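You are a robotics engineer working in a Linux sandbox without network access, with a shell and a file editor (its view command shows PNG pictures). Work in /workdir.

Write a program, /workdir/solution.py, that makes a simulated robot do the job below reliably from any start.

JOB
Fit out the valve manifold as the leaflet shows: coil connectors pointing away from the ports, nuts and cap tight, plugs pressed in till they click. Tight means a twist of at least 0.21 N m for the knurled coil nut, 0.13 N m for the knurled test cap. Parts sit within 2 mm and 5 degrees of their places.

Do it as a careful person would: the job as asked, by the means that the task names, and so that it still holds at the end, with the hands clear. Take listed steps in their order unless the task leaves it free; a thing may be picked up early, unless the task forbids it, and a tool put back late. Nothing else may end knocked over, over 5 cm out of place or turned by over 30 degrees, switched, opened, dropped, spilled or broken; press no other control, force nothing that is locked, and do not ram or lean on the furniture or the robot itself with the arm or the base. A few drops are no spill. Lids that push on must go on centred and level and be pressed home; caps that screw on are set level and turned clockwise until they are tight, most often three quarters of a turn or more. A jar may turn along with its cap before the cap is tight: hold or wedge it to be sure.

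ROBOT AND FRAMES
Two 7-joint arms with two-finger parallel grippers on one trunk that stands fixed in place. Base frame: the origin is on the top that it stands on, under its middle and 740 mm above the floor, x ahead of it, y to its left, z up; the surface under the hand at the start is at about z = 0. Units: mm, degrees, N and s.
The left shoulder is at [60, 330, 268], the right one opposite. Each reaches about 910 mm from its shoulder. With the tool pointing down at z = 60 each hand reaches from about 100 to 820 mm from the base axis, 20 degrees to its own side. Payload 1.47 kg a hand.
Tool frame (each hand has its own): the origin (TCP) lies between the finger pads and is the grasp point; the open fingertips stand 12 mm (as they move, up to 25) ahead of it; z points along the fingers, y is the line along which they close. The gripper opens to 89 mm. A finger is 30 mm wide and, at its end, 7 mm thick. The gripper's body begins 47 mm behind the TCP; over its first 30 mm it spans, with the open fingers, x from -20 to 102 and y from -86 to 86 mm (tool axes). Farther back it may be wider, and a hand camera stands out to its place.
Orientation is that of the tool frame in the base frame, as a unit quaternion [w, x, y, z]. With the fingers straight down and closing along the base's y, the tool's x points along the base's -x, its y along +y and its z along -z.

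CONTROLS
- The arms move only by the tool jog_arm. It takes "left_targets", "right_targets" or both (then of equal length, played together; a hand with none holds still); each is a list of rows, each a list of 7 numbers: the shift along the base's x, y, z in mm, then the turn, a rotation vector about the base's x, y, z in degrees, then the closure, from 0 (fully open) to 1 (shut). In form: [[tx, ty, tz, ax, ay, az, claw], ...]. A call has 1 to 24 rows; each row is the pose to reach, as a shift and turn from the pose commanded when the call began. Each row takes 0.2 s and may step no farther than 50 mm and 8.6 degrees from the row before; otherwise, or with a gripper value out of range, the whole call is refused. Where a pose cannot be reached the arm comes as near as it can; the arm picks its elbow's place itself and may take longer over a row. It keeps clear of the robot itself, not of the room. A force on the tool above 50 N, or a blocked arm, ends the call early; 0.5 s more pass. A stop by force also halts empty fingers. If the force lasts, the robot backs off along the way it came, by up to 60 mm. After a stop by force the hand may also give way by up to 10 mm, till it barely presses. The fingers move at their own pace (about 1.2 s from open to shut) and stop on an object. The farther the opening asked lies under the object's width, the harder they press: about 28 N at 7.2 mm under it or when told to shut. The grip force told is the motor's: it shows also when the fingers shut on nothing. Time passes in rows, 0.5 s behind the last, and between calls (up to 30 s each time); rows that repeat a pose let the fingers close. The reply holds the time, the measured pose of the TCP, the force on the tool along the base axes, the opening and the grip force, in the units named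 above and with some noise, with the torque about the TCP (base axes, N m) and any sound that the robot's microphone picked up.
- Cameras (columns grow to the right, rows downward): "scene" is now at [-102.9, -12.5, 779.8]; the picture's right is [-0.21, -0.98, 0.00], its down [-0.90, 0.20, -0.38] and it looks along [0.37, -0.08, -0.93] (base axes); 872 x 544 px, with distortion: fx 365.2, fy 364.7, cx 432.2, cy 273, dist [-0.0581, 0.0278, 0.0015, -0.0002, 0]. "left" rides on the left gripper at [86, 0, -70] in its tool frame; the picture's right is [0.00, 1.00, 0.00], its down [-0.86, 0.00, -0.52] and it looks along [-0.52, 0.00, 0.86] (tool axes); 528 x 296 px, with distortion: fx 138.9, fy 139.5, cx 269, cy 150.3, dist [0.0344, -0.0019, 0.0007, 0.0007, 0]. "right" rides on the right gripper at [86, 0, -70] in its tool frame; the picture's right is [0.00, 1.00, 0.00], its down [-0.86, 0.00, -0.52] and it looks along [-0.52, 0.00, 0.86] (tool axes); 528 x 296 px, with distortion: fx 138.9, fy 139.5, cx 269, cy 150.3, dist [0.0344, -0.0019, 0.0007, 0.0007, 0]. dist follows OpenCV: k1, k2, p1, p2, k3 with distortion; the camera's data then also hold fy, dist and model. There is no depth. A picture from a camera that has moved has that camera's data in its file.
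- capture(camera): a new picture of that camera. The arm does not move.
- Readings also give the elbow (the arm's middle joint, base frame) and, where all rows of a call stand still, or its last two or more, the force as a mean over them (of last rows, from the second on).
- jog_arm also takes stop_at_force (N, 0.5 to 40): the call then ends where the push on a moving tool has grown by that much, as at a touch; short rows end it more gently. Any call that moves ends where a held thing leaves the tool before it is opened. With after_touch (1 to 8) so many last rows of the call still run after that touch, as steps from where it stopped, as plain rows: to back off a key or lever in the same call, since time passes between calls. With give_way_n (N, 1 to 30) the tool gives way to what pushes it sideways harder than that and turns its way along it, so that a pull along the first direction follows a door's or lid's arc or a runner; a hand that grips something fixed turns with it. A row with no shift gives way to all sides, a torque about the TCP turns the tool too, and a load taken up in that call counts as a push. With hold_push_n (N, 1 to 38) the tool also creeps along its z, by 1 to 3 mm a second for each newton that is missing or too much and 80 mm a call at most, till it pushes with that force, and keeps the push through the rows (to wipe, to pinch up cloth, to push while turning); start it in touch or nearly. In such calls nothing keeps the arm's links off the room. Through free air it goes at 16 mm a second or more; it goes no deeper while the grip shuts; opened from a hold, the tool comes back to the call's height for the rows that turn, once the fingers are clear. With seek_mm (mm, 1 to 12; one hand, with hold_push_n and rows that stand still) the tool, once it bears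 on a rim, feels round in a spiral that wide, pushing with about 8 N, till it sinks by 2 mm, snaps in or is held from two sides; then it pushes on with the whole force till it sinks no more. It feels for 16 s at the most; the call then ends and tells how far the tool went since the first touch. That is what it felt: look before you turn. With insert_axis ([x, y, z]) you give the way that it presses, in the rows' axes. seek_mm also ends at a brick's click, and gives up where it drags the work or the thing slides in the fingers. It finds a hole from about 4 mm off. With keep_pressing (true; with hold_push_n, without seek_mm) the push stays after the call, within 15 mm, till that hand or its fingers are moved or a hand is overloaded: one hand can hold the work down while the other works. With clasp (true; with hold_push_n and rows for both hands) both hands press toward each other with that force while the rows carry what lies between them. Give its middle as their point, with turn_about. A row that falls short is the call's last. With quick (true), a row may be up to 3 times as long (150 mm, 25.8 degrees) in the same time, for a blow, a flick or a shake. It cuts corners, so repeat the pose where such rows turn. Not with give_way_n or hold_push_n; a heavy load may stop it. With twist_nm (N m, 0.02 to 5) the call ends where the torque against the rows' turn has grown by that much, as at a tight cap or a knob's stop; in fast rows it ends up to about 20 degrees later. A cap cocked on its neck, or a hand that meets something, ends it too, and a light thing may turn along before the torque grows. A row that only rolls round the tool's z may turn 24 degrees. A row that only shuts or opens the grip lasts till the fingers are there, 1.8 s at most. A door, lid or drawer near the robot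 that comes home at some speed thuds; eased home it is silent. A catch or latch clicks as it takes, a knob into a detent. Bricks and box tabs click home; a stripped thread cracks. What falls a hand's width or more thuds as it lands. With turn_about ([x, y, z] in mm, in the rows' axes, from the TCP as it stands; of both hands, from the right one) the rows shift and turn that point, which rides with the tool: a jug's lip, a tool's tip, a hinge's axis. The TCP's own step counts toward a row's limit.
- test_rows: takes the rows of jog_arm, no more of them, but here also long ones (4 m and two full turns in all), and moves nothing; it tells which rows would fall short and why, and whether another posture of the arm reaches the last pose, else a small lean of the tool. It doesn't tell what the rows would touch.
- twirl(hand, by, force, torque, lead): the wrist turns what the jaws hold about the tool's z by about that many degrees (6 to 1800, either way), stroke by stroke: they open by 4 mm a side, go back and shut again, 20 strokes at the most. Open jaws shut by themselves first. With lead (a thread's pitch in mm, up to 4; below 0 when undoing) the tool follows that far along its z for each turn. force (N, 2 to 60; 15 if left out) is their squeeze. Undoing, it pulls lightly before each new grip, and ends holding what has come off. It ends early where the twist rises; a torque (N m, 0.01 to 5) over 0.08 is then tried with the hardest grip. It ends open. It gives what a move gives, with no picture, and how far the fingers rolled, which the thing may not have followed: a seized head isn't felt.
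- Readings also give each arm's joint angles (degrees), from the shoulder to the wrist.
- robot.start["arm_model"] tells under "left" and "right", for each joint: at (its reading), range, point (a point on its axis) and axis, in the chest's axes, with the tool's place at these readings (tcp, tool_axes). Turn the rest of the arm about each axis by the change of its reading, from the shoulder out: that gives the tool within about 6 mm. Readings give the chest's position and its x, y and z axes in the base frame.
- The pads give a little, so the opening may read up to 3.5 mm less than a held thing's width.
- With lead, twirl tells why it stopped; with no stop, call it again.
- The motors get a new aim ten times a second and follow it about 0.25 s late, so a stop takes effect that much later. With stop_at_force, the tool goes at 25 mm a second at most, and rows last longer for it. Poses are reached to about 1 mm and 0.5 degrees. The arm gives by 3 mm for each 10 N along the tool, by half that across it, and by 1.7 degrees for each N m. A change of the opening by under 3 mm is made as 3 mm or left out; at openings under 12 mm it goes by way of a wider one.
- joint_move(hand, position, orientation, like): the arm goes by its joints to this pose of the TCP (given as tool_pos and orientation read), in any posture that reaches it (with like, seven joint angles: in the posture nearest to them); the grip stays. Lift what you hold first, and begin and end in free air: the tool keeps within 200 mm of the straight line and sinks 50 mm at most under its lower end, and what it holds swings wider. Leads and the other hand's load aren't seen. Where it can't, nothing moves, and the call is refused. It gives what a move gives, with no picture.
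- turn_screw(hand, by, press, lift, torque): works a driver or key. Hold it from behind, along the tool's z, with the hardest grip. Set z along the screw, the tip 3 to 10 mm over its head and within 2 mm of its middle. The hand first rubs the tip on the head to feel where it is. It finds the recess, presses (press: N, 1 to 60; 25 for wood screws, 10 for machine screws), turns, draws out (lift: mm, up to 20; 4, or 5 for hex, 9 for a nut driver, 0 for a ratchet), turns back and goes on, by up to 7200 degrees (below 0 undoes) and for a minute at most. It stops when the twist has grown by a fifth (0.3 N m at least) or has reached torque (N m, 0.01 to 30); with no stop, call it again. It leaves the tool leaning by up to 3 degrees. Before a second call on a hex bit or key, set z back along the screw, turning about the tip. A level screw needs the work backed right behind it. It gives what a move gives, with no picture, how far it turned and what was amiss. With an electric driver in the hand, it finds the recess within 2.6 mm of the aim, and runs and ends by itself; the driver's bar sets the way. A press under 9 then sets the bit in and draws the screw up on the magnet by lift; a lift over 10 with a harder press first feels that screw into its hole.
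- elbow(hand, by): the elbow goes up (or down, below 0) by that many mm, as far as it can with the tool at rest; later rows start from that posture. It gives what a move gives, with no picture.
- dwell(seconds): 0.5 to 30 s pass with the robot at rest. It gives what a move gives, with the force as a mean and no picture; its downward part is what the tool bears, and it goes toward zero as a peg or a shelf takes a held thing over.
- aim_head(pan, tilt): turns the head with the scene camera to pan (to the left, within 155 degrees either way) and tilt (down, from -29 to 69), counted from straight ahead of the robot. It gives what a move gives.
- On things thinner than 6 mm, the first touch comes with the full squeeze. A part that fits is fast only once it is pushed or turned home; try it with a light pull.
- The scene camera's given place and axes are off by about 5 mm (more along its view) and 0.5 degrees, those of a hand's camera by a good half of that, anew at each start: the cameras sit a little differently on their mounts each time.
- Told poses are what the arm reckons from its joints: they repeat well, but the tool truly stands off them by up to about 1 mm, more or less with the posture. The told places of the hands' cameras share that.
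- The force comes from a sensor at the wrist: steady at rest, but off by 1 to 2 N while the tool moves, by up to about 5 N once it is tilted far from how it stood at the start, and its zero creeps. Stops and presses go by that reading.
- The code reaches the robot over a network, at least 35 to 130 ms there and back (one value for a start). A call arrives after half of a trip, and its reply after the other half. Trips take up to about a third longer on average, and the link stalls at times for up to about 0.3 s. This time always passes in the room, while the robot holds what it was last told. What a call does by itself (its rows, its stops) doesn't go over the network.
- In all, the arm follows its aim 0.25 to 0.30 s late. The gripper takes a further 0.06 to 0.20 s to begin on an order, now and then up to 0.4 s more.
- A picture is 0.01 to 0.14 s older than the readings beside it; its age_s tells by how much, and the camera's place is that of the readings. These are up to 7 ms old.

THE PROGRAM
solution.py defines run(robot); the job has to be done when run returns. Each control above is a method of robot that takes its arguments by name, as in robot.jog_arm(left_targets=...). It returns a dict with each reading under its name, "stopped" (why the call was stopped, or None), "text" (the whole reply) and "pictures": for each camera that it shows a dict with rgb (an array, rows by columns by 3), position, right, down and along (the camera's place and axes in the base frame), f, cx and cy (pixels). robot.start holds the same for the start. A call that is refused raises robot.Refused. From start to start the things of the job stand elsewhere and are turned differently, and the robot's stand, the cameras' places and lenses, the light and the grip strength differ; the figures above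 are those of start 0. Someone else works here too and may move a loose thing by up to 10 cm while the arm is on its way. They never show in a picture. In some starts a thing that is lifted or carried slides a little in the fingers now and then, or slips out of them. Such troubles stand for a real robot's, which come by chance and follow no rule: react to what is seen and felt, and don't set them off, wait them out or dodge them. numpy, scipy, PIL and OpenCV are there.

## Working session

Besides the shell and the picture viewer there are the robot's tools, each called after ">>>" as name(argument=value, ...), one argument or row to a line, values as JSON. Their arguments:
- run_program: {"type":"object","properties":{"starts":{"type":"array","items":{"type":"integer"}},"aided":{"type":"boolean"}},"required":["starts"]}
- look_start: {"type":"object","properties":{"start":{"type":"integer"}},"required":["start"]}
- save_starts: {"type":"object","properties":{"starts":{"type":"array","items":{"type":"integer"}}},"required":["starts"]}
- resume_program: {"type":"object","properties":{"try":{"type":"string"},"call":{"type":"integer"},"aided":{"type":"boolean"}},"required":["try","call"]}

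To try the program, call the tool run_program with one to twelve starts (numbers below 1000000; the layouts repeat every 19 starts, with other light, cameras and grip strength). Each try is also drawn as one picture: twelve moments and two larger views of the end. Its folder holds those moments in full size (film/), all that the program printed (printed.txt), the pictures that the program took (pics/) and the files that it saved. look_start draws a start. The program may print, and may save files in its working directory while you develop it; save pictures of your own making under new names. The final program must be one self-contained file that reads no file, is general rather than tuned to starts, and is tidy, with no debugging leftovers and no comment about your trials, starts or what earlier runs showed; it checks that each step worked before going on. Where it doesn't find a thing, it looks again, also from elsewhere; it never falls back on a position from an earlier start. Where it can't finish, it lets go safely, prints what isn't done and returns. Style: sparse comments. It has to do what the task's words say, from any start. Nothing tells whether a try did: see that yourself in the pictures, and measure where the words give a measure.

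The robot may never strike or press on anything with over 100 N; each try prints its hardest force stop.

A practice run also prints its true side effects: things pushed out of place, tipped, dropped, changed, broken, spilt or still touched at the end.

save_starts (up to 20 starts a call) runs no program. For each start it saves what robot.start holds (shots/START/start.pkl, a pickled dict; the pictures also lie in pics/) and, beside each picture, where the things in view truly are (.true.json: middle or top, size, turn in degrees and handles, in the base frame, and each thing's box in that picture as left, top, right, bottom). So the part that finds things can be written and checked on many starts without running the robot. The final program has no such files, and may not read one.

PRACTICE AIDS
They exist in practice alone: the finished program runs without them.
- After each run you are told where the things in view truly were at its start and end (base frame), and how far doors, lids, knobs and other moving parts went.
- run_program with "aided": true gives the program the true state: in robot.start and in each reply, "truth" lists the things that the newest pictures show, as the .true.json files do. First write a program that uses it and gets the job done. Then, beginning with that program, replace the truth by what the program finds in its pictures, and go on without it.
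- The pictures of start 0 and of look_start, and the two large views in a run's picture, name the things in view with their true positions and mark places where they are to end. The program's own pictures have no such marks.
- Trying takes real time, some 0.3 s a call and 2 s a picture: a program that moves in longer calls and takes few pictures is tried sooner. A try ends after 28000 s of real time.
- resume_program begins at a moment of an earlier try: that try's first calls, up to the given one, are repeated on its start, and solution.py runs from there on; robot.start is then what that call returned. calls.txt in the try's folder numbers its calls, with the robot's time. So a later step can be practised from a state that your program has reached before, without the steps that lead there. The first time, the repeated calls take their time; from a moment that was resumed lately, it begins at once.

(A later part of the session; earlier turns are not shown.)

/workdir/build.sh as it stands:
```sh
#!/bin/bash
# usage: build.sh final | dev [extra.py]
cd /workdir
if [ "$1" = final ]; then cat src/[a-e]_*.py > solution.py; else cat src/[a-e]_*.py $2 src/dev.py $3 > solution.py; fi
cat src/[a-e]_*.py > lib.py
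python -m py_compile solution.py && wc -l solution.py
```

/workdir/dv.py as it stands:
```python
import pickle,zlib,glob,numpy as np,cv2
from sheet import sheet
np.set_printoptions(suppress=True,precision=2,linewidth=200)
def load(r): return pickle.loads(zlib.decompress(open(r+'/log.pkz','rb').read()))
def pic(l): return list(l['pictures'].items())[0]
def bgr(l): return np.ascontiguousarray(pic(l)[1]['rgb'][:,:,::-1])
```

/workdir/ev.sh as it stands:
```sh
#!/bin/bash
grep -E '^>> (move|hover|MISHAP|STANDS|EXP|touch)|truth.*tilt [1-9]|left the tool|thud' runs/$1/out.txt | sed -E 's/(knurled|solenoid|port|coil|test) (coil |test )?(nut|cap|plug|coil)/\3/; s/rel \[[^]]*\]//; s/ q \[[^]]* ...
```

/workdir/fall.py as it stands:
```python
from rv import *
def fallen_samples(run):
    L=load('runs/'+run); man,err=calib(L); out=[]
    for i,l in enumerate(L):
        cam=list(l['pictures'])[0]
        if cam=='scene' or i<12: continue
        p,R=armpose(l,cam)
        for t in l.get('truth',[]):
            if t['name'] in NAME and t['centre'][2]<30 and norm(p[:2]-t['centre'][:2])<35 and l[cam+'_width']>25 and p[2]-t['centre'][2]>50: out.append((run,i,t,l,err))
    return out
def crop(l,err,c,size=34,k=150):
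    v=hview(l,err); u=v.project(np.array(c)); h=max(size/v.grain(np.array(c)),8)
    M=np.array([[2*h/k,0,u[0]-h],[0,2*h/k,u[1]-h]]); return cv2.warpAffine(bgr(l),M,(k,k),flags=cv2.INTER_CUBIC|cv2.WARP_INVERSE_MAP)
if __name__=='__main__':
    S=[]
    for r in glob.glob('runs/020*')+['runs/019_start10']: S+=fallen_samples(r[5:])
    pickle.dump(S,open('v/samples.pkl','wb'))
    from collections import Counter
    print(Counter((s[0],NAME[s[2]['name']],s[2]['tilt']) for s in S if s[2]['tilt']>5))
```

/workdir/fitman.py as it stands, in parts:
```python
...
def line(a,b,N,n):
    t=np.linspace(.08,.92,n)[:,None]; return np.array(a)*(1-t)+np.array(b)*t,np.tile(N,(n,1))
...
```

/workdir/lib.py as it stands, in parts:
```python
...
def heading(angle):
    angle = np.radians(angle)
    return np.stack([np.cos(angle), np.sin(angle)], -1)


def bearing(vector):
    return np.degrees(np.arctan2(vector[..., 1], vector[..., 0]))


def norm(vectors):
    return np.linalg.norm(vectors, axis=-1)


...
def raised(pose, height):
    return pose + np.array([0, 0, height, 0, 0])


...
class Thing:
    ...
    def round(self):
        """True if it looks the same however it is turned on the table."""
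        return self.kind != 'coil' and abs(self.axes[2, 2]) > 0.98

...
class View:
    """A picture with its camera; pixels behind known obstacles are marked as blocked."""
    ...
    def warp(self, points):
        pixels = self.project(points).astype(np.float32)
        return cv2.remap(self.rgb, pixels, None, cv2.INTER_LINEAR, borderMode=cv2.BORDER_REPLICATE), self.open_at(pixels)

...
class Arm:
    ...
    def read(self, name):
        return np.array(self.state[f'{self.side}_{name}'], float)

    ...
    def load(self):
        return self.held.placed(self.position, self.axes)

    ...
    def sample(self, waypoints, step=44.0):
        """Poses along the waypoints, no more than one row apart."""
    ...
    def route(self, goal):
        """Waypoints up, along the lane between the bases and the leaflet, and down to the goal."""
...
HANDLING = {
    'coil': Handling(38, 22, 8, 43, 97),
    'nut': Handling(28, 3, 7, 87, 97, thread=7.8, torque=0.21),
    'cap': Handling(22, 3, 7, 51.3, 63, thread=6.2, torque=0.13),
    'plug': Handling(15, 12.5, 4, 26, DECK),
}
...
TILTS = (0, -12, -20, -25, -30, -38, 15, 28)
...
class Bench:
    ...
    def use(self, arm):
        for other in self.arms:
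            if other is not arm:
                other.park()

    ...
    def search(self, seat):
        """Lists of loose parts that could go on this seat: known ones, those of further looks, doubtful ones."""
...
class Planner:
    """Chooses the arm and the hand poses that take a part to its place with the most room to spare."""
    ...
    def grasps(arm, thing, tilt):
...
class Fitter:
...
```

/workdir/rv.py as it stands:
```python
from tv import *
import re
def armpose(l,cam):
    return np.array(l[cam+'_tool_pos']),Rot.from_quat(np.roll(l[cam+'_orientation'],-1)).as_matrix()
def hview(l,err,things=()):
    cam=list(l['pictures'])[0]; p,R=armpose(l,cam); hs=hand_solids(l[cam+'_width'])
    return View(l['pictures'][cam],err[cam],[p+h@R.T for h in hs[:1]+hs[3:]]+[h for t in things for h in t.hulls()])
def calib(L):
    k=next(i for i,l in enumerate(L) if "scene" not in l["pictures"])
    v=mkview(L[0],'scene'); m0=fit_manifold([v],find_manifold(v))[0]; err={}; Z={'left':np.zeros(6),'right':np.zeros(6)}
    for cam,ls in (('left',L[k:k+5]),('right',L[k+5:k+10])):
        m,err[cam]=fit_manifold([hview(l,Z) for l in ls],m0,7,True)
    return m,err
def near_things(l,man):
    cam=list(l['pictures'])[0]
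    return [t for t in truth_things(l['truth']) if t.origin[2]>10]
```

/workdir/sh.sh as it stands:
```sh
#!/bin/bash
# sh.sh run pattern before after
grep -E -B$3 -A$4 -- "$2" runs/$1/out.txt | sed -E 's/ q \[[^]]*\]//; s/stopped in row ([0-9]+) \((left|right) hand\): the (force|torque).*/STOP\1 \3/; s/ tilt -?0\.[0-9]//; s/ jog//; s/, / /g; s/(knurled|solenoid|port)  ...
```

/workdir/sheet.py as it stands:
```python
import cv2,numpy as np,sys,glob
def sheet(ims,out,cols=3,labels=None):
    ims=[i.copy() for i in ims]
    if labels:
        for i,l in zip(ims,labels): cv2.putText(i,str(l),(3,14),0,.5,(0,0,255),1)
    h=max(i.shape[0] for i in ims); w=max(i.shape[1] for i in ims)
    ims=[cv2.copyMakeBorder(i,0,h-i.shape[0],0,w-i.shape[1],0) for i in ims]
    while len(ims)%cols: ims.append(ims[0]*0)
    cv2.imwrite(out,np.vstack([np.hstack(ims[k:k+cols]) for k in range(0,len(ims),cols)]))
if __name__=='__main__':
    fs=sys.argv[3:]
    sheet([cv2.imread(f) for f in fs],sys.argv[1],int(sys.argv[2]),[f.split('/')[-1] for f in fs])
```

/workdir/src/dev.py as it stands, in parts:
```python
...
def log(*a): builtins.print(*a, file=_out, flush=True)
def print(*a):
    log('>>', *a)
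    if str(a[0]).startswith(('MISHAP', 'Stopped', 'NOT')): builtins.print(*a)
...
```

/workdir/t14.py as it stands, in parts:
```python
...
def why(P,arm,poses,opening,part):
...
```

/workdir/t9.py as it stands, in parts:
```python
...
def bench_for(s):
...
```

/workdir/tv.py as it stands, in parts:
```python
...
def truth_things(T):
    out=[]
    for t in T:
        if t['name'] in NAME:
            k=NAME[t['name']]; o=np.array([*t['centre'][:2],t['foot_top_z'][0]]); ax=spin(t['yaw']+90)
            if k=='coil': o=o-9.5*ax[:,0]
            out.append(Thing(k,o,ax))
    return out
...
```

```bash
cd /workdir; sed -n 300,364p runs/020_start14/out.txt | sed -E 's/ q \[[^]]*\]//; s/yellca[^ ]* //; s/(yell|blue|red)pl[^ ]* ?//g' | cut -c1-240; grep -c . runs/020_start14/out.txt; tail -3 runs/020_start14/out.txt | cut -c1-200
```

```text
#217 jog r t511 [291.4, 50.0, 116.1] yaw 19.0 tilt 0.2 F [-0.6, -0.6, 0.7] Mz 0.02 w 34.8    
#218 jog r t512 [291.6, 50.5, 116.1] yaw 18.9 tilt 0.3 F [-0.34, -1.67, 0.56] Mz 0.01 w 28.0    
#219 jog r t517 [291.1, 50.8, 115.1] yaw 98.6 tilt 0.2 F [0.2, 1.0, -0.4] Mz -0.02 w 28.0 {'twist_nm': 0.08}   
#220 jog r t522 [291.5, 50.8, 116.0] yaw 18.8 tilt 0.1 F [-0.8, -0.7, 0.5] Mz 0.01 w 34.0    
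#221 jog r t524 [290.2, 49.9, 116.0] yaw 18.8 tilt 0.2 F [-0.68, -0.31, 0.52] Mz 0.0 w 27.6    
#222 jog r t525 [291.6, 50.1, 115.8] yaw -9.8 tilt 0.2 F [1.0, -0.2, 0.3] Mz -0.08 w 27.6 {'twist_nm': 0.08}  stopped in row 4 (right hand): the torque grew by the amount asked; the commanded pose is now the me 
#223 jog r t527 [290.7, 50.7, 115.9] yaw 18.6 tilt 0.2 F [-0.5, -0.7, 0.6] Mz 0.01 w 34.8    
#224 jog r t528 [290.5, 50.2, 115.9] yaw 18.6 tilt 0.2 F [-0.7, 0.3, 0.27] Mz 0.0 w 28.0    
#225 jog r t533 [290.5, 50.5, 115.9] yaw -2.4 tilt 0.3 F [-1.3, -1.3, 1.5] Mz -0.16 w 27.6 {'twist_nm': 0.295}  stopped in row 11 (right hand): the torque grew by the amount asked; the commanded pose is now the m 
>> tight [-0.  -0.7  0.6]
#226 jog r t535 [290.5, 50.5, 115.8] yaw -2.3 tilt 0.3 F [-0.79, -0.46, 0.56] Mz 0.01 w 34.8    
#227 jog r t536 [290.7, 50.2, 175.2] yaw -2.4 tilt 0.3 F [-0.54, -0.82, 0.71] Mz 0.02 w 34.8    
#228 test r right: row 23, 24 (row 23: meet the robot's body; short by 6.0; another posture of the arm reaches the last pose)
#229 test r right: row 23, 24 (row 23: meet the robot's body; short by 3.0; another posture of the arm reaches the last pose)
#230 test r right: row 22, 23, 24 (row 22: meet the robot's body; short by 4.0 mm and 1.0 degrees; no clear posture reaches the last pose from here)
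#231 jog r t564 [319.2, -294.9, 212.3] yaw -112.6 tilt 0.1 F [-0.7, -0.3, 0.4] Mz 0.02 w 34.8    
#232 jog r t568 [319.0, -640.2, 249.9] yaw 129.9 tilt -0.2 F [-0.6, -0.5, 0.2] Mz 0.01 w 34.8    
#233 test l left: row 20, 21, 22, 23, 24 (row 20: meet the other arm; short by 25.0 mm and 2.0 degrees; another posture of the arm reaches the last pose)
#234 test l left: row 20, 21, 22, 23, 24 (row 20: meet the other arm; short by 15.0 mm and 1.0 degrees; no clear posture reaches the last pose from here)
#235 test l left: row 20, 21, 22, 23, 24 (row 20: meet the other arm; short by 30.0 mm and 3.0 degrees; another posture of the arm reaches the last pose)
#236 test r right: row 21, 22, 23, 24 (row 21: meet the robot's body; short by 36.0; no clear posture reaches the last pose from here)
#237 test l left: row 19, 20, 21, 22, 23, 24 (row 19: meet the other arm; short by 12.0 mm and 1.0 degrees; no clear posture reaches the last pose from here; it does with the tool turned by [-23.0, -6.0, 18.0] degrees about the base axes)
#238 test r right: row 22, 23, 24 (row 22: meet the robot's body; short by 7.0; another posture of the arm reaches the last pose)
#239 test r right: row 23, 24 (row 23: meet the robot's body; short by 34.0; another posture of the arm reaches the last pose)
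#240 test l left: row 19, 20, 21, 22, 23, 24 (row 19: meet the other arm; short by 23.0 mm and 2.0 degrees; another posture of the arm reaches the last pose)
#241 head {'pan': 0, 'tilt': 64}
#242 capture scene pic 40
   loose greynu(127,-267)0.85 greyco~(16,746)0.63 greynu(310,733)0.56 greynu(393,735)0.52
#243 jog l t624 [150.1, 688.9, 279.9] yaw -103.8 tilt 0.0 F [-0.3, -0.8, 0.0] Mz 0.0 w 88.8    
#244 capture left pic 41
   loose greynu(127,-267)0.85 
#245 jog l t629 [329.9, 480.2, 279.9] yaw -151.2 tilt 0.3 F [-0.4, -0.6, 0.1] Mz 0.0 w 88.8    
#246 capture left pic 42
   loose greynu(127,-267)0.85 
#247 jog l t635 [380.1, 150.2, 280.7] yaw -149.3 tilt -0.2 F [0.3, -0.5, -0.2] Mz -0.01 w 88.8    
#248 capture left pic 43
   loose greynu(127,-267)0.85 
#249 jog l t642 [229.5, 0.6, 279.4] yaw 117.1 tilt -0.1 F [-0.4, -0.6, 0.1] Mz 0.0 w 88.8    
#250 capture left pic 44
   loose greynu(127,-267)0.85 
#251 jog l t647 [319.8, 269.5, 266.5] yaw 167.1 tilt 0.0 F [-0.7, -0.7, -0.3] Mz -0.01 w 88.8    
#252 jog l t650 [319.9, 640.0, 249.4] yaw -129.9 tilt 0.1 F [-0.3, -1.0, 0.1] Mz 0.0 w 88.8    
#253 jog r t653 [150.3, -689.6, 279.8] yaw 104.2 tilt 0.2 F [0.0, -0.5, 0.8] Mz 0.02 w 34.8    
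#254 capture right pic 45
   loose greynu(127,-267)0.85 
#255 jog r t659 [330.0, -479.4, 280.0] yaw 150.8 tilt -0.4 F [-0.4, -0.6, 1.1] Mz 0.02 w 34.8    
#256 capture right pic 46
   loose greynu(127,-267)0.85 
#257 jog r t664 [380.6, -149.9, 280.1] yaw 149.7 tilt 0.3 F [-0.5, -0.5, 0.6] Mz 0.02 w 34.8    
#258 capture right pic 47
   loose greynu(127,-267)0.85 
#259 jog r t671 [229.9, -0.8, 280.3] yaw -117.3 tilt 0.2 F [-0.6, -0.5, 0.2] Mz 0.02 w 34.8    
#260 capture right pic 48
   loose greynu(127,-267)0.85 
#261 jog r t677 [320.5, -269.6, 266.9] yaw -167.1 tilt 0.1 F [-0.6, -0.2, 0.9] Mz 0.02 w 34.8    
#262 jog r t680 [320.1, -639.7, 249.8] yaw 129.8 tilt -0.1 F [-0.5, 0.1, 0.6] Mz 0.01 w 34.8    
#263 head {'pan': 0, 'tilt': 64}
#264 capture scene pic 49
   loose greynu(127,-267)0.85 greyco~(26,746)0.66 greyco(286,713)0.53 greynu(393,735)0.52
#265 head {'pan': 45, 'tilt': 64}
#266 capture scene pic 50
   loose greyco~(26,746)0.66 greynu(128,-277)0.86 greyco~(68,738)0.54
#267 head {'pan': -45, 'tilt': 64}
#268 capture scene pic 51
   loose greyco~(26,746)0.66 greynu(128,-277)0.86 greyco~(68,738)0.54 
864
>> Stopped: the part is not where it was seen. Not done: grey nut, yellow cap, red plug, blue plug, yellow plug, yellow plug
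#615 jog l t1628 [319.7, 639.5, 250.2] yaw -129.9 tilt 0.3 F [0.2, -0.2, -0.8] Mz 0.0 w 44.0 q [-68, -14, 17, 128, 5, 66, -4]    
real time 2783
```

```bash
cd /workdir; cat > t19.py <<'E'
from tv import *
for s in range(19):
    T=json.load(open(f'shots/{s}/pics/000_scene.true.json'))['things']
    P=truth_things(T); o=[]
    for t in P:
        r=min(norm(t.origin[:2]-[60,330]),norm(t.origin[:2]-[60,-330])); m=norm(t.origin[:2])
        if r<160 or m<130: o.append('%s(%d,%d) r%d m%d'%(t.kind,*t.origin[:2],r,m))
    print(s,len(P),*o)
E
python t19.py; cat runs/020_start14/printed.txt | tail -5 | cut -c1-300; grep -n 'truth knurled coil nut' runs/020_start14/out.txt | head -5 | cut -c1-150;  grep -n 'loose' runs/020_start14/out.txt | head -2 | cut -c1-350
```

```text
0 11 plug(189,-341) r129 m389 plug(168,-222) r152 m278
1 11 nut(175,-317) r115 m362 plug(134,-202) r147 m242 plug(178,-271) r131 m324
2 11 coil(208,341) r148 m400 plug(104,-11) r322 m104
3 11 plug(161,-302) r104 m342 plug(113,39) r295 m119
4 11 coil(123,207) r138 m241 plug(74,102) r228 m126 plug(77,-36) r294 m85
5 11 plug(113,-15) r319 m113 plug(158,-263) r118 m306
6 11 nut(5,125) r212 m125 nut(95,232) r104 m250 plug(81,-50) r280 m95
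7 11 coil(80,-93) r237 m123
8 11
9 11 plug(108,-14) r319 m108 plug(141,-205) r148 m248
10 11 coil(31,106) r225 m111 nut(52,-192) r138 m198 cap(192,274) r143 m334
11 11 nut(88,-232) r101 m248 plug(91,-75) r256 m117
12 11 plug(115,16) r318 m116 plug(43,-175) r155 m180
13 10 plug(37,98) r233 m104
14 11 coil(102,-3) r329 m102 nut(129,-267) r93 m296
15 11 nut(84,-32) r298 m89 plug(118,25) r310 m120
16 11
17 11 coil(90,207) r126 m226 nut(125,-1) r335 m125
18 11
MISHAP the part is not where it was seen
MISHAP the part is not where it was seen
MISHAP the part is not where it was seen
MISHAP the part is not where it was seen
Stopped: the part is not where it was seen. Not done: grey nut, yellow cap, red plug, blue plug, yellow plug, yellow plug
182:   truth knurled coil nut [380.0, -14.0, 8.0] rel [   0.1   -0.6 -166.5] yaw 10.0 tilt 0 [0.0, 16.0]
187:   truth knurled coil nut [380.0, -14.0, 8.0] rel [  0.9  -1.5 -65.3] yaw 10.0 tilt 0 [0.0, 16.0]
195:   truth knurled coil nut [291.0, 114.0, 130.0] rel [  0.1   0.2 -20.3] yaw -165.0 tilt 0 [122.0, 138.0]
241:   truth knurled coil nut [83.0, -154.0, 8.0] rel [  -1.8   -5.  -166.7] yaw 29.0 tilt 0 [0.0, 16.0]
246:   truth knurled coil nut [83.0, -154.0, 8.0] rel [ -0.5  -4.7 -68.2] yaw 29.0 tilt 0 [0.0, 16.0]
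8:   loose greynu(376,-22)0.86 greyco(389,145)0.82 bluepl(360,-89)0.80 greynu(79,-161)0.80 redpl(236,-206)0.80 yellca(328,210)0.78 greeco(222,219)0.74 yellpl(167,-164)0.69 yellpl(213,-115)0.67 greynu(310,732)0.56 greynu(393,735)0.51
40:   loose greynu(376,-22)0.86 bluepl(360,-89)0.80 greynu(79,-161)0.80 redpl(236,-206)0.80 yellpl(167,-164)0.69 yellpl(213,-115)0.67 greynu(310,732)0.56 greynu(393,735)0.51 greeco(224,227)0.81 greyco(392,154)0.79 yellca(330,219)0.74
```

```bash
cd /workdir; cat > x4.py <<'E'

import re
def _probe(arm, way):
    poses = arm.sample(way)
    keep = np.unique(np.r_[np.linspace(0, len(poses) - 1, 18).round().astype(int), np.arange(len(poses) - 6, len(poses))])
    rows = arm.rows(poses, arm.position, arm.axes)[keep]
    t = arm.robot.test_rows(**{f'{arm.side}_targets': rows.tolist()})['text']
    if 'fall short' not in t: return '    ok    '
    first = int(re.search(r'row (\d+)', t).group(1)); m = re.search(r'short by ([\d.]+)', t)
    return '%2d%s%3d%s%s ' % (len(rows) - first, 'b' if 'body' in t else 'o' if 'other arm' in t else 'j', float(m.group(1)) if m else -1, 'P' if 'another posture' in t else ' ', 'L' if str(len(rows)) in t.split('(')[0] else ' ') + ' '

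def run(robot):
    F = Fitter(robot); B = F.bench; B.use(None)
    nut = Thing('nut', np.array([129., -267, 0]))
    for arm, tilts in ((B.arms[1], (-12, -16, -20, -25, -30, -38, -46)), (B.arms[0], (0, 15, 28, 40))):
        for mode in ('vertical', 'slant'):
            for tilt in tilts:
                out = []
                for pose in Planner.grasps(arm, nut, tilt)[::2]:
                    if mode == 'vertical': way = arm.route(pose)
                    else:
                        out_dir = np.r_[heading(bearing(pose[:2] - B.arms[1].base)) * 70, 0, 0, 0]
                        way = [*arm.route(raised(pose, 45) + out_dir), raised(pose, 45), pose]
                    out.append(_probe(arm, way))
                log('MAP', arm.side, mode[:5], '%4d' % tilt, ''.join(out))
E
./build.sh dev x4.py
```

```text
1445 solution.py
```

>>> run_program(
  starts=[14],
  aided=true,
)

```text
start 14: the program ran to its end; ended at 35 s after 246 calls; force stops 0; side effects: none; picture: runs/021_start14/film.png
truly, at the start (base frame, mm): solenoid coil middle [397.0, 162.0, 22.0], turned -22.0 degrees; solenoid coil middle [217.0, 223.0, 22.0], turned 115.0 degrees; solenoid coil middle [102.0, -13.0, 22.0], turned 175.0 degrees; knurled coil nut middle [129.0, -267.0, 8.0], turned 177.0 degrees; knurled coil nut middle [380.0, -14.0, 8.0], turned 10.0 degrees; knurled coil nut middle [83.0, -154.0, 8.0], turned 29.0 degrees; knurled test cap middle [331.0, 218.0, 10.0], turned 100.0 degrees; port plug middle [241.0, -200.0, 12.0], turned -8.0 degrees; port plug middle [365.0, -82.0, 12.0], turned 94.0 degrees; port plug middle [172.0, -158.0, 12.0], turned 29.0 degrees; port plug middle [218.0, -108.0, 12.0], turned 49.0 degrees; leaflet middle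 [588.0, 91.0, 133.0], turned -87.0 degrees; valve manifold middle [265.0, 50.0, 50.0], turned -90.0 degrees
truly, at the end (base frame, mm): solenoid coil middle [397.0, 162.0, 22.0], turned -22.0 degrees; solenoid coil middle [217.0, 223.0, 22.0], turned 115.0 degrees; solenoid coil middle [102.0, -13.0, 22.0], turned 175.0 degrees; knurled coil nut middle [129.0, -267.0, 8.0], turned 177.0 degrees; knurled coil nut middle [380.0, -14.0, 8.0], turned 10.0 degrees; knurled coil nut middle [83.0, -154.0, 8.0], turned 29.0 degrees; knurled test cap middle [331.0, 218.0, 10.0], turned 100.0 degrees; port plug middle [241.0, -200.0, 12.0], turned -8.0 degrees; port plug middle [365.0, -82.0, 12.0], turned 94.0 degrees; port plug middle [172.0, -158.0, 12.0], turned 29.0 degrees; port plug middle [218.0, -108.0, 12.0], turned 49.0 degrees; box of nitrile gloves middle [620.0, 580.0, 33.0], turned -84.0 degrees; insulating tape middle [600.0, -500.0, 10.0], turned -90.0 degrees
```

```bash
cd /workdir; echo "swing                    40         68         96         124        152        180        208        236        264        292        320"; grep MAP runs/021_start14/out.txt; tail -3 runs/021_start14/out.txt | cut -c1-200
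```

```text
swing                    40         68         96         124        152        180        208        236        264        292        320
MAP right verti  -12  5b 38 L   6b 29 L   6b 15 L   5b 12 L   4b 10 L   4b 18 L   4b 13 L   5b 10 L   6b  3 L   6b  9 L   5b 44 L  
MAP right verti  -16  5b 38 L   6b 28 L   5b 29 L   5b  5 L   4b 14 L   4b 12 L   2b 24 L   5b 14 L   5b 34 L   6b 24 L   5b 47 L  
MAP right verti  -20  6b  7 L   6b 28 L   5b 25 L   4b 22 L   4b  6 L      ok     1b 36PL   5b  6 L   5b 34 L   6b 26 L   5b 55 L  
MAP right verti  -25  6j 20 L   7b 11 L   5b 21 L   4b 21 L   3b 33 L      ok        ok     5b  4 L   5b 32 L   6b 15 L   7b 19 L  
MAP right verti  -30  7b 16 L   7b 11 L   5b 17 L   4b 21 L   3b 30 L      ok        ok     5b  4 L   5b 29 L   6b 15 L   7b 25 L  
MAP right verti  -38  7j 40 L   7b 42 L   7b 13 L   6b 18 L   1b 30 L      ok        ok     5b 20 L   6b 31 L   6b 48 L   7b 45 L  
MAP right verti  -46  9j 19 L   8b 19 L   7b 33 L   7b 15 L   1b 29 L      ok        ok     6b 18 L   6b 46 L   8b 19 L   8b 15 L  
MAP right slant  -12  5j 23 L   4j 17 L   3b 23 L   2b 36 L   2b 17 L   2b  7 L   2j 10 L   2b 31 L   3b 16 L   4j  6 L   5j 10 L  
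MAP right slant  -16  6b 11 L   4j 20 L   3b 21 L   3b  6 L   2b 26 L   1b 18 L   1b 20 L   2b 29 L   3b 10 L   4j  5 L   5j 20 L  
MAP right slant  -20  6b 23 L   4j 18 L   3b 29 L   2b 36 L   2b 16 L      ok     2b 20P    3b 12 L   3b  7 L   3j 35 L   5j 26 L  
MAP right slant  -25  6j 31 L   5b 15 L   3b 15 L   2b 35 L   2b 15 L      ok        ok     2b 33 L   3b  7 L   3b 32 L   5j 34 L  
MAP right slant  -30  6j 44 L   5b 14 L   3b 10 L   2b 35 L   2b 15 L      ok        ok     2b 26 L   3b  7 L   3b 32 L   5b 41 L  
MAP right slant  -38  8b  7 L   6b  5 L   3b 10 L   2b 34 L   2b 12 L      ok        ok     2b 24 L   3b  4 L   3b 31 L   7b 14 L  
MAP right slant  -46  8j 13 L   5b 18 L   3b 10 L   2b 31 L   2b  9 L      ok        ok     2b 22 L   3b 10 L   3b 28 L   7b 15 L  
MAP left verti    0  6o 29 L   6o 67 L   6o 49 L   5o 48 L   5o 79 L   5o 70 L   6o  5 L   5o 54 L   5o 54 L   5o 44 L   5o 69 L  
MAP left verti   15  6o 23 L   6o 36 L   6o 26 L   5o 40 L   5o 65 L   6o  5 L   6o 23 L   6o  5 L   6o  5 L   5o 77 L   6o  5 L  
MAP left verti   28  7j 22 L   6o  6 L   6o  6 L   5o 23 L   5o 28 L   6o  6 L   6o 51 L   6o 53 L   6o 61 L   6o 54 L   7j 42 L  
MAP left verti   40  7j 47 L   6o 77 L   6o 75 L   5o 59PL   6o 26PL   7o  5 L   7o 52 L   8o 11 L   8o 25 L   8o 14 L   8j 58 L  
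MAP left slant    0  6o 28 L   7o 11 L   7o 51 L   6o 13 L   6o 26 L   6o 59 L   7o  9 L   6o 24 L   6o 46 L   6o 46 L   6o 30 L  
MAP left slant   15  6o 10 L   6o 56 L   6o 61 L   5o 76 L   6o  9 L   6o 56 L   7o 24 L   7o  9 L   7o 30 L   7o 25 L   7o  7 L  
MAP left slant   28  7j 10 L   6o 21 L   6o 25 L   5o 44 L   6o  6 L   2b 28 L   7o 31 L   8o  8 L   8o 50 L   8o 29 L   9j  7 L  
MAP left slant   40  6j 16 L   2b 32 L   7o 16 L   6o  7P       ok     2b 23 L   7o 70 L   8o 49 L   9o 16 L   8o 67 L   8o 31 L  
#246 test l left: row 13, 14, 15, 16, 17, 18, 19, 20, 21 (row 13: meet the other arm; short by 31.0 mm and 3.0 degrees; no clear posture reaches the last pose from here)
MAP left slant   40  6j 16 L   2b 32 L   7o 16 L   6o  7P       ok     2b 23 L   7o 70 L   8o 49 L   9o 16 L   8o 67 L   8o 31 L  
real time 496
```

```bash
cd /workdir; cat t9.py; cat t14.py; cat dv.py
```

```text
# offline planner check on true layouts
from tv import *
class FakeRobot:
    def __init__(s,st): s.start=st
def bench_for(s):
    st=pickle.load(open(f'shots/{s}/start.pkl','rb')); T={}
    for c in ('scene','left','right'):
        for t in json.load(open(f'shots/{s}/pics/000_{c}.true.json'))['things']: T[(t['name'],tuple(t['centre']))]=t
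    T=list(T.values()); b=Bench(FakeRobot(st))
    m=[t for t in T if t['name']=='valve manifold'][0]; b.manifold=Thing('manifold',np.r_[m['centre'][:2],0])
    t=[t for t in T if t['name']=='leaflet'][0]; ax=spin(t['yaw']+90)
    b.furniture+=[Thing('leaflet',np.r_[t['centre'][:2],0]-96*ax[:,0],Rot.from_euler('ZY',[t['yaw']+90,27],degrees=True).as_matrix())]
    b.loose=truth_things(T)
    for a in b.arms: a.parked=True
    return b
def show(m): return '%s%s%s%d/%d>%d/%d%s:%.1f'%('' if m.home else '*',m.part.kind[:2],m.arm.side[0].upper(),m.pick[4],m.pick[3],m.place[4],m.place[3],'~%d'%m.stroke if m.stroke else '',m.cost)
def after(m):
    t=m.part.relative(*m.arm.frame(m.pick)).placed(*m.arm.frame(m.place)); return t.moved(np.r_[0,0,-t.lowest,0,0,0])
if __name__=='__main__':
  for s in map(int,sys.argv[1:]):
    b=bench_for(s); P=Planner(b); out=[]; t0=time.time()
    for kind,colour,xy in LEAFLET_STEPS:
        seat=Thing(kind,np.r_[xy,HANDLING[kind].seat],colour=colour).placed(b.manifold.origin,b.manifold.axes)
        parts=[p for p in b.loose if p.kind==kind]
        if not parts: out.append('none'); b.filled.append(seat.relative(b.manifold.origin,b.manifold.axes)); continue
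        parts=parts[:1]
        for k in range(3):
            m=P.transfer(parts,seat)
            if np.isinf(m.cost): out.append('FAIL %s %s'%(kind,parts[0].origin[:2])); b.loose.remove(parts[0]); break
            for a in b.arms: a.parked=a is not m.arm
            if m.cost>1.7 or not m.home: out.append(show(m))
            b.loose.remove(m.part)
            if m.home: break
            parts=[after(m)]; b.loose+=parts
        b.filled.append(seat.relative(b.manifold.origin,b.manifold.axes))
    print(s,' '.join(out),'%.0fs'%(time.time()-t0),flush=True)
from t9 import *
def why(P,arm,poses,opening,part):
    out=[]
    for p in poses:
        r=[]; span=arm.span(p[None])[0]
        if span<100 or span>650: r.append('sp%d'%span)
        if abs(p[3]-180)>145.6: r.append('sw')
        pts=p[:3]+hand_points(opening)@tool_axes(arm.yaw(p),p[4]).T
        for t in P.bench.fixtures+[Thing('shoulder',np.r_[o.base,0]) for o in P.bench.arms if o is not arm]+P.bench.loose:
            if t is part: continue
            g=t.distance(pts).min()
            if g<CLEARANCE.get(t.kind,(1.5,0))[0]: r.append('%s%d'%(t.kind[:3],g))
        out.append('%d:'%p[3]+(','.join(r) or 'OK%.1f(sp%d)'%(P.costs(arm,p[None],opening,part)[0],span)))
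    return ' '.join(out)
for s,xy in ((14,(129,-267)),(4,(216,433))):
    b=bench_for(s); P=Planner(b); part=min(b.loose,key=lambda t:norm(t.origin[:2]-xy)); print(s,part.kind,part.origin,part.yaw,b.manifold.origin)
    print([(t.kind,t.origin[:2].round().tolist()) for t in b.loose if norm(t.origin-part.origin)<200])
    for arm in b.arms:
        for tilt in (0,-12,-20,-30,-38,15,28,45):
            poses=P.grasps(arm,part,tilt); poses=poses[::2] if len(poses)>4 else poses
            print(arm.side[0],tilt,why(P,arm,poses,HANDLING[part.kind].opening,part))
import pickle,zlib,glob,numpy as np,cv2
from sheet import sheet
np.set_printoptions(suppress=True,precision=2,linewidth=200)
def load(r): return pickle.loads(zlib.decompress(open(r+'/log.pkz','rb').read()))
def pic(l): return list(l['pictures'].items())[0]
def bgr(l): return np.ascontiguousarray(pic(l)[1]['rgb'][:,:,::-1])
```

```bash
cd /workdir; python - <<'E'
import re
s=open('t14.py').read()
s=s[:s.index('for s,xy in')]+'''
if __name__=='__main__':
    s,x,y=map(int,sys.argv[1:4]); xy=(x,y)
    b=bench_for(s); P=Planner(b); part=min(b.loose,key=lambda t:norm(t.origin[:2]-xy)); print(s,part.kind,part.origin,part.yaw,b.manifold.origin)
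    print([(t.kind,t.origin[:2].round().tolist()) for t in b.loose if norm(t.origin-part.origin)<200])
    for arm in b.arms[1:]:
        for tilt in TILTS:
            poses=P.grasps(arm,part,tilt); poses=poses[7:15] if len(poses)>4 else poses
            print(arm.side[0],tilt,why(P,arm,poses,HANDLING[part.kind].opening,part))
'''
open('t14.py','w').write(s)
E
python t14.py 14 129 -267
```

```text
14 nut [ 129. -267.    0.] -93.00000000000003 [265.  50.   0.]
[('nut', [129.0, -267.0]), ('nut', [83.0, -154.0]), ('plug', [241.0, -200.0]), ('plug', [172.0, -158.0]), ('plug', [218.0, -108.0])]
r 0 138:sp18,col-37 152:sp18,col-28 166:sp18,col-21 180:sp18,col-18 194:sp18,col-21 208:sp18,col-28 222:sp18,col-37 236:sp18,col-25
r -12 139:sp66,col-17 152:sp72,col-8 166:sp75,col-1 180:sp76 193:sp75,col-1 207:sp72,col-8 220:sp66,col-17 234:sp59,col-21
r -20 140:col-6 153:col0 166:col0 180:OK2.8(sp114) 193:col0 206:col0 219:col-6 233:sp91,col-14
r -25 140:col-1 153:col0 166:OK1.5(sp135) 180:OK1.3(sp137) 193:OK1.5(sp135) 206:col0 219:col-1 232:col-6
r -30 141:col0 154:OK1.5(sp153) 167:OK1.5(sp158) 180:OK1.4(sp160) 192:OK1.2(sp158) 205:OK1.5(sp153) 218:col0 231:col-2
r -38 142:col0 154:OK2.0(sp188) 167:plu-5 180:plu0 192:OK2.6(sp194) 205:plu1 217:col0 230:col-3,nut1
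r 15 136:sp1,col-40 150:sp2,col-44 165:sp4,col-44 180:sp5,col-47 194:sp4,col-44 209:sp2,col-44 223:sp1,col-40 238:sp6,col-30
r 28 134:sp12,col-40 149:sp3,col-44 164:sp0,col-45 180:sp1,col-45 195:sp0,col-45 210:sp3,col-44 225:sp12,col-40 240:sp34,col-36
```

```bash
cd /workdir; cat > t20.py <<'E'
from rv import *
ims=[]
for r in ('020_start14','020_start15','020_start10'):
    L=load('runs/'+r); l=[l for l in L if 'scene' in l['pictures']][-1]
    v=View(l['pictures']['scene']); g=np.stack(np.meshgrid(np.arange(900,-900,-2.),np.arange(800,-300,-2.))[::-1],-1)@np.eye(2,3)
    rgb,seen=v.warp(g); im=np.clip(rgb[...,::-1]*150,0,255).astype(np.uint8); im[~seen]=0
    for y in range(-800,801,200): cv2.putText(im,str(y),(int((900-y)/2),545),0,.4,(0,0,255)); cv2.line(im,(int((900-y)/2),520),(int((900-y)/2),550),(0,0,255))
    ims.append(im)
sheet(ims[:2],'v/a.png',1)
E
python t20.py; python - <<'E'
import json
import numpy as np
P=[]
for s in range(19):
    T=json.load(open(f'/workdir/shots/{s}/pics/000_scene.true.json'))['things']
    P+=[t['centre'] for t in T if any(k in t['name'] for k in ('coil','cap','plug'))]
P=np.array(P); print(P.min(0),P.max(0))
E
```

```text
[   5. -538.    8.] [510. 654.  22.]
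```

View /workdir/v/a.png

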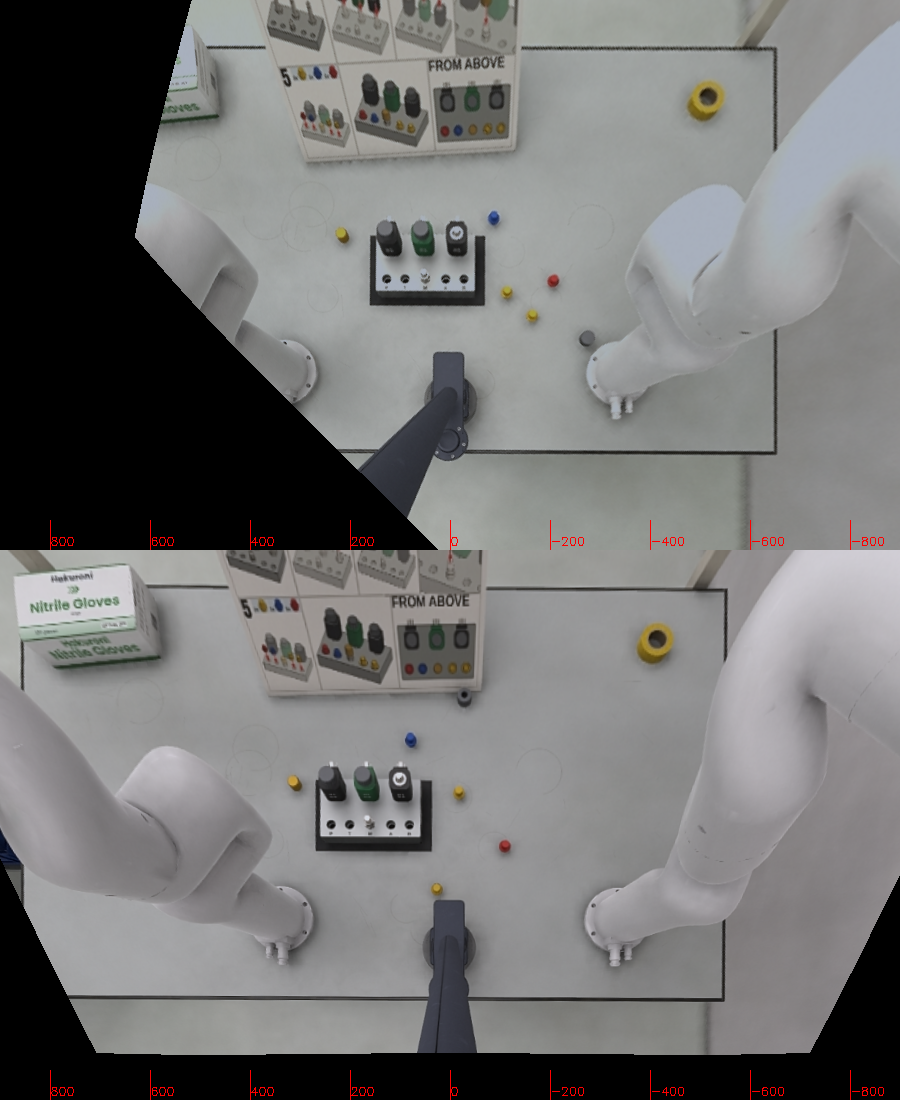

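```bash
cd /workdir; cat sheet.py; cat > t21.py <<'E'
from fall import *
S=pickle.load(open('v/samples.pkl','rb'))
from collections import Counter
print(len(S),Counter((NAME[s[2]['name']],int(round(s[2]['tilt']/10)*10),'near' if armpose(s[3],list(s[3]['pictures'])[0])[0][2]<130 else 'far') for s in S))
rng=np.random.default_rng(0); ims=[]
for kind in ('nut','cap','plug'):
  for tl in ((0,5),(60,120),(170,181)):
    for near in (1,0):
        C=[s for s in S if NAME[s[2]['name']]==kind and tl[0]<=s[2]['tilt']<tl[1] and (armpose(s[3],list(s[3]['pictures'])[0])[0][2]<130)==near]
        for k in range(4):
            if k<len(C):
                s=C[int(k*len(C)/min(4,len(C)))]; im=crop(s[3],s[4],s[2]['centre'],26,130); cv2.putText(im,'%s%d'%(kind[0],s[2]['tilt']),(2,12),0,.45,(0,0,255))
            else: im=np.zeros((130,130,3),np.uint8)
            ims.append(im)
sheet(ims,'v/a.png',8)
E
python t21.py
```

```text
import cv2,numpy as np,sys,glob
def sheet(ims,out,cols=3,labels=None):
    ims=[i.copy() for i in ims]
    if labels:
        for i,l in zip(ims,labels): cv2.putText(i,str(l),(3,14),0,.5,(0,0,255),1)
    h=max(i.shape[0] for i in ims); w=max(i.shape[1] for i in ims)
    ims=[cv2.copyMakeBorder(i,0,h-i.shape[0],0,w-i.shape[1],0) for i in ims]
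    while len(ims)%cols: ims.append(ims[0]*0)
    cv2.imwrite(out,np.vstack([np.hstack(ims[k:k+cols]) for k in range(0,len(ims),cols)]))
if __name__=='__main__':
    fs=sys.argv[3:]
    sheet([cv2.imread(f) for f in fs],sys.argv[1],int(sys.argv[2]),[f.split('/')[-1] for f in fs])
446 Counter({('plug', 0, 'far'): 71, ('plug', 0, 'near'): 52, ('coil', 0, 'far'): 46, ('nut', 0, 'far'): 44, ('nut', 0, 'near'): 40, ('coil', 0, 'near'): 39, ('plug', 110, 'far'): 18, ('plug', 110, 'near'): 18, ('nut', 90, 'near'): 15, ('nut', 180, 'far'): 14, ('nut', 90, 'far'): 13, ('cap', 180, 'far'): 13, ('coil', 90, 'far'): 13, ('cap', 0, 'far'): 10, ('cap', 0, 'near'): 10, ('cap', 90, 'far'): 8, ('cap', 90, 'near'): 7, ('nut', 180, 'near'): 6, ('coil', 90, 'near'): 6, ('cap', 180, 'near'): 3})
```

View /workdir/v/a.png

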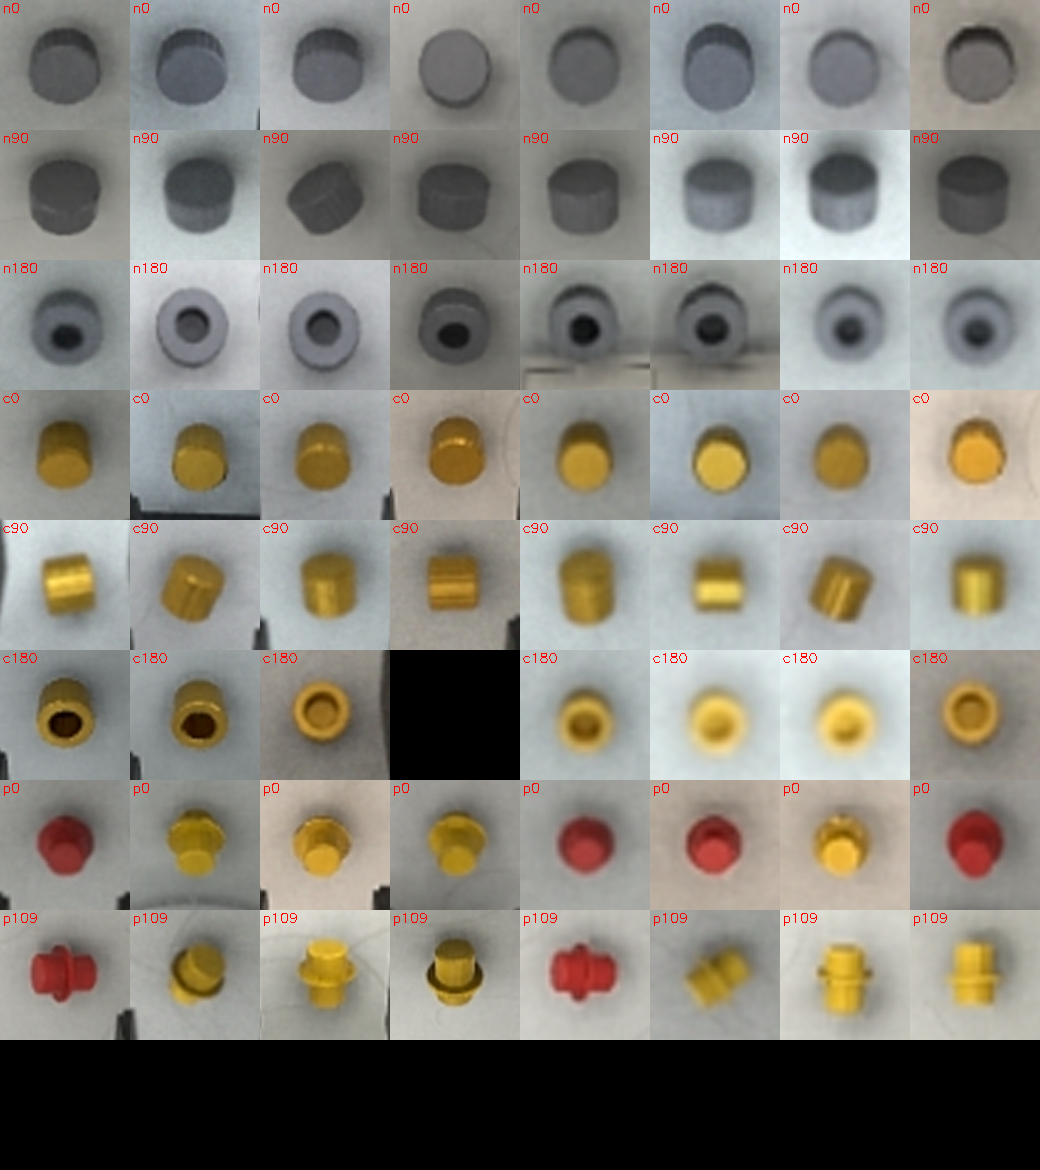

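```bash
cd /workdir; ./ev.sh 020_start0 170 | head -40; ./sh.sh 020_start0 'did not close' 6 1 200 | head -24; cat > t21.py <<'E'
from fall import *
S=pickle.load(open('v/samples.pkl','rb')); ims=[]
C=[s for s in S if NAME[s[2]['name']]=='coil' and s[2]['tilt']>20]+[s for s in S if NAME[s[2]['name']]=='coil' and s[2]['tilt']<20][::17]
for s in C:
    im=crop(s[3],s[4],s[2]['centre'],48,130); cv2.putText(im,'%d %s'%(s[2]['tilt'],s[1]),(2,12),0,.45,(0,0,255)); ims.append(im)
sheet(ims,'v/a.png',8)
E
python t21.py
```

```text
EXPERIMENT coil 2
move coil grey left 4.01 [298.5 122.3 36.6 147.7 -25 ] [383.3 294 36.6 125 -25 ] 0 False 
hover coil grey 0.54 [295.9 128.2 22 ] up=[0 0 1.] yaw -254 [-0.6 -0.6 0 ]
move coil grey left 0.03 [378.9 312.8 31.4 95.2 52 ] [389.2 299.1 34.2 180 -38 ] 0 False 
hover coil grey 0.81 [379.3 300.8 22.1] up=[0 -0 1.] yaw -239 [-0 -0.2 0 ]
MISHAP the fingers did not close on the part
EXPERIMENT FAILED the fingers did not close on the part
EXPERIMENT coil drop
move coil grey right 0.01 [284.3 232 46.1 155.2 0 ] [290.2 -49.7 89.1 129.1 0 ] 0 True 
hover coil grey 0.82 [283.9 232.2 22 ] up=[0 0 1.] yaw 45 [-0.4 0.2 0 ]
#82 jog r t170 [340.3, 180.5, 160.5] yaw -120.2 tilt -0.2 F [0.2, -0.4, 0.1] Mz 0 w 47.5 thud 
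hover coil grey 0.83 [341.6 164.2 22 ] up=[0 0 1.] yaw 58 [-0.3 -0.3 0 ]
STANDS coil
#62 l t131 [379.5 313.5 76.1] yaw 92.6 tilt 51.9 F [1.8 1.7 1.2] Mz -0.23 w 62.7    
#63 capture left pic 17
   truth coil [376.0 308.0 22.0] rel [ -3.5  -5.5 -54.1] yaw 29.0 tilt 0 [0.0 44.0]
>> hover coil grey 0.81 [379.3 300.8  22.1] up=[ 0. -0.  1.] yaw -239 [-0.  -0.2  0. ]
#64 l t134 [378.5 312.1 31.4] yaw 91.9 tilt 52.0 F [1.2 1.9 1.4] Mz -0.15 w 62.7 {'stop_at_force': 6}   
#65 l t136 [379.0 312.3 31.5] yaw 91.5 tilt 52.0 F [1.34 1.94 1.28] Mz -0.13 w 42.9    
>> MISHAP the fingers did not close on the part
>> EXPERIMENT FAILED the fingers did not close on the part
#66 l t137 [379.0 312.3 31.4] yaw 91.5 tilt 52.0 F [1.28 1.78 1.12] Mz -0.14 w 48.5    
```

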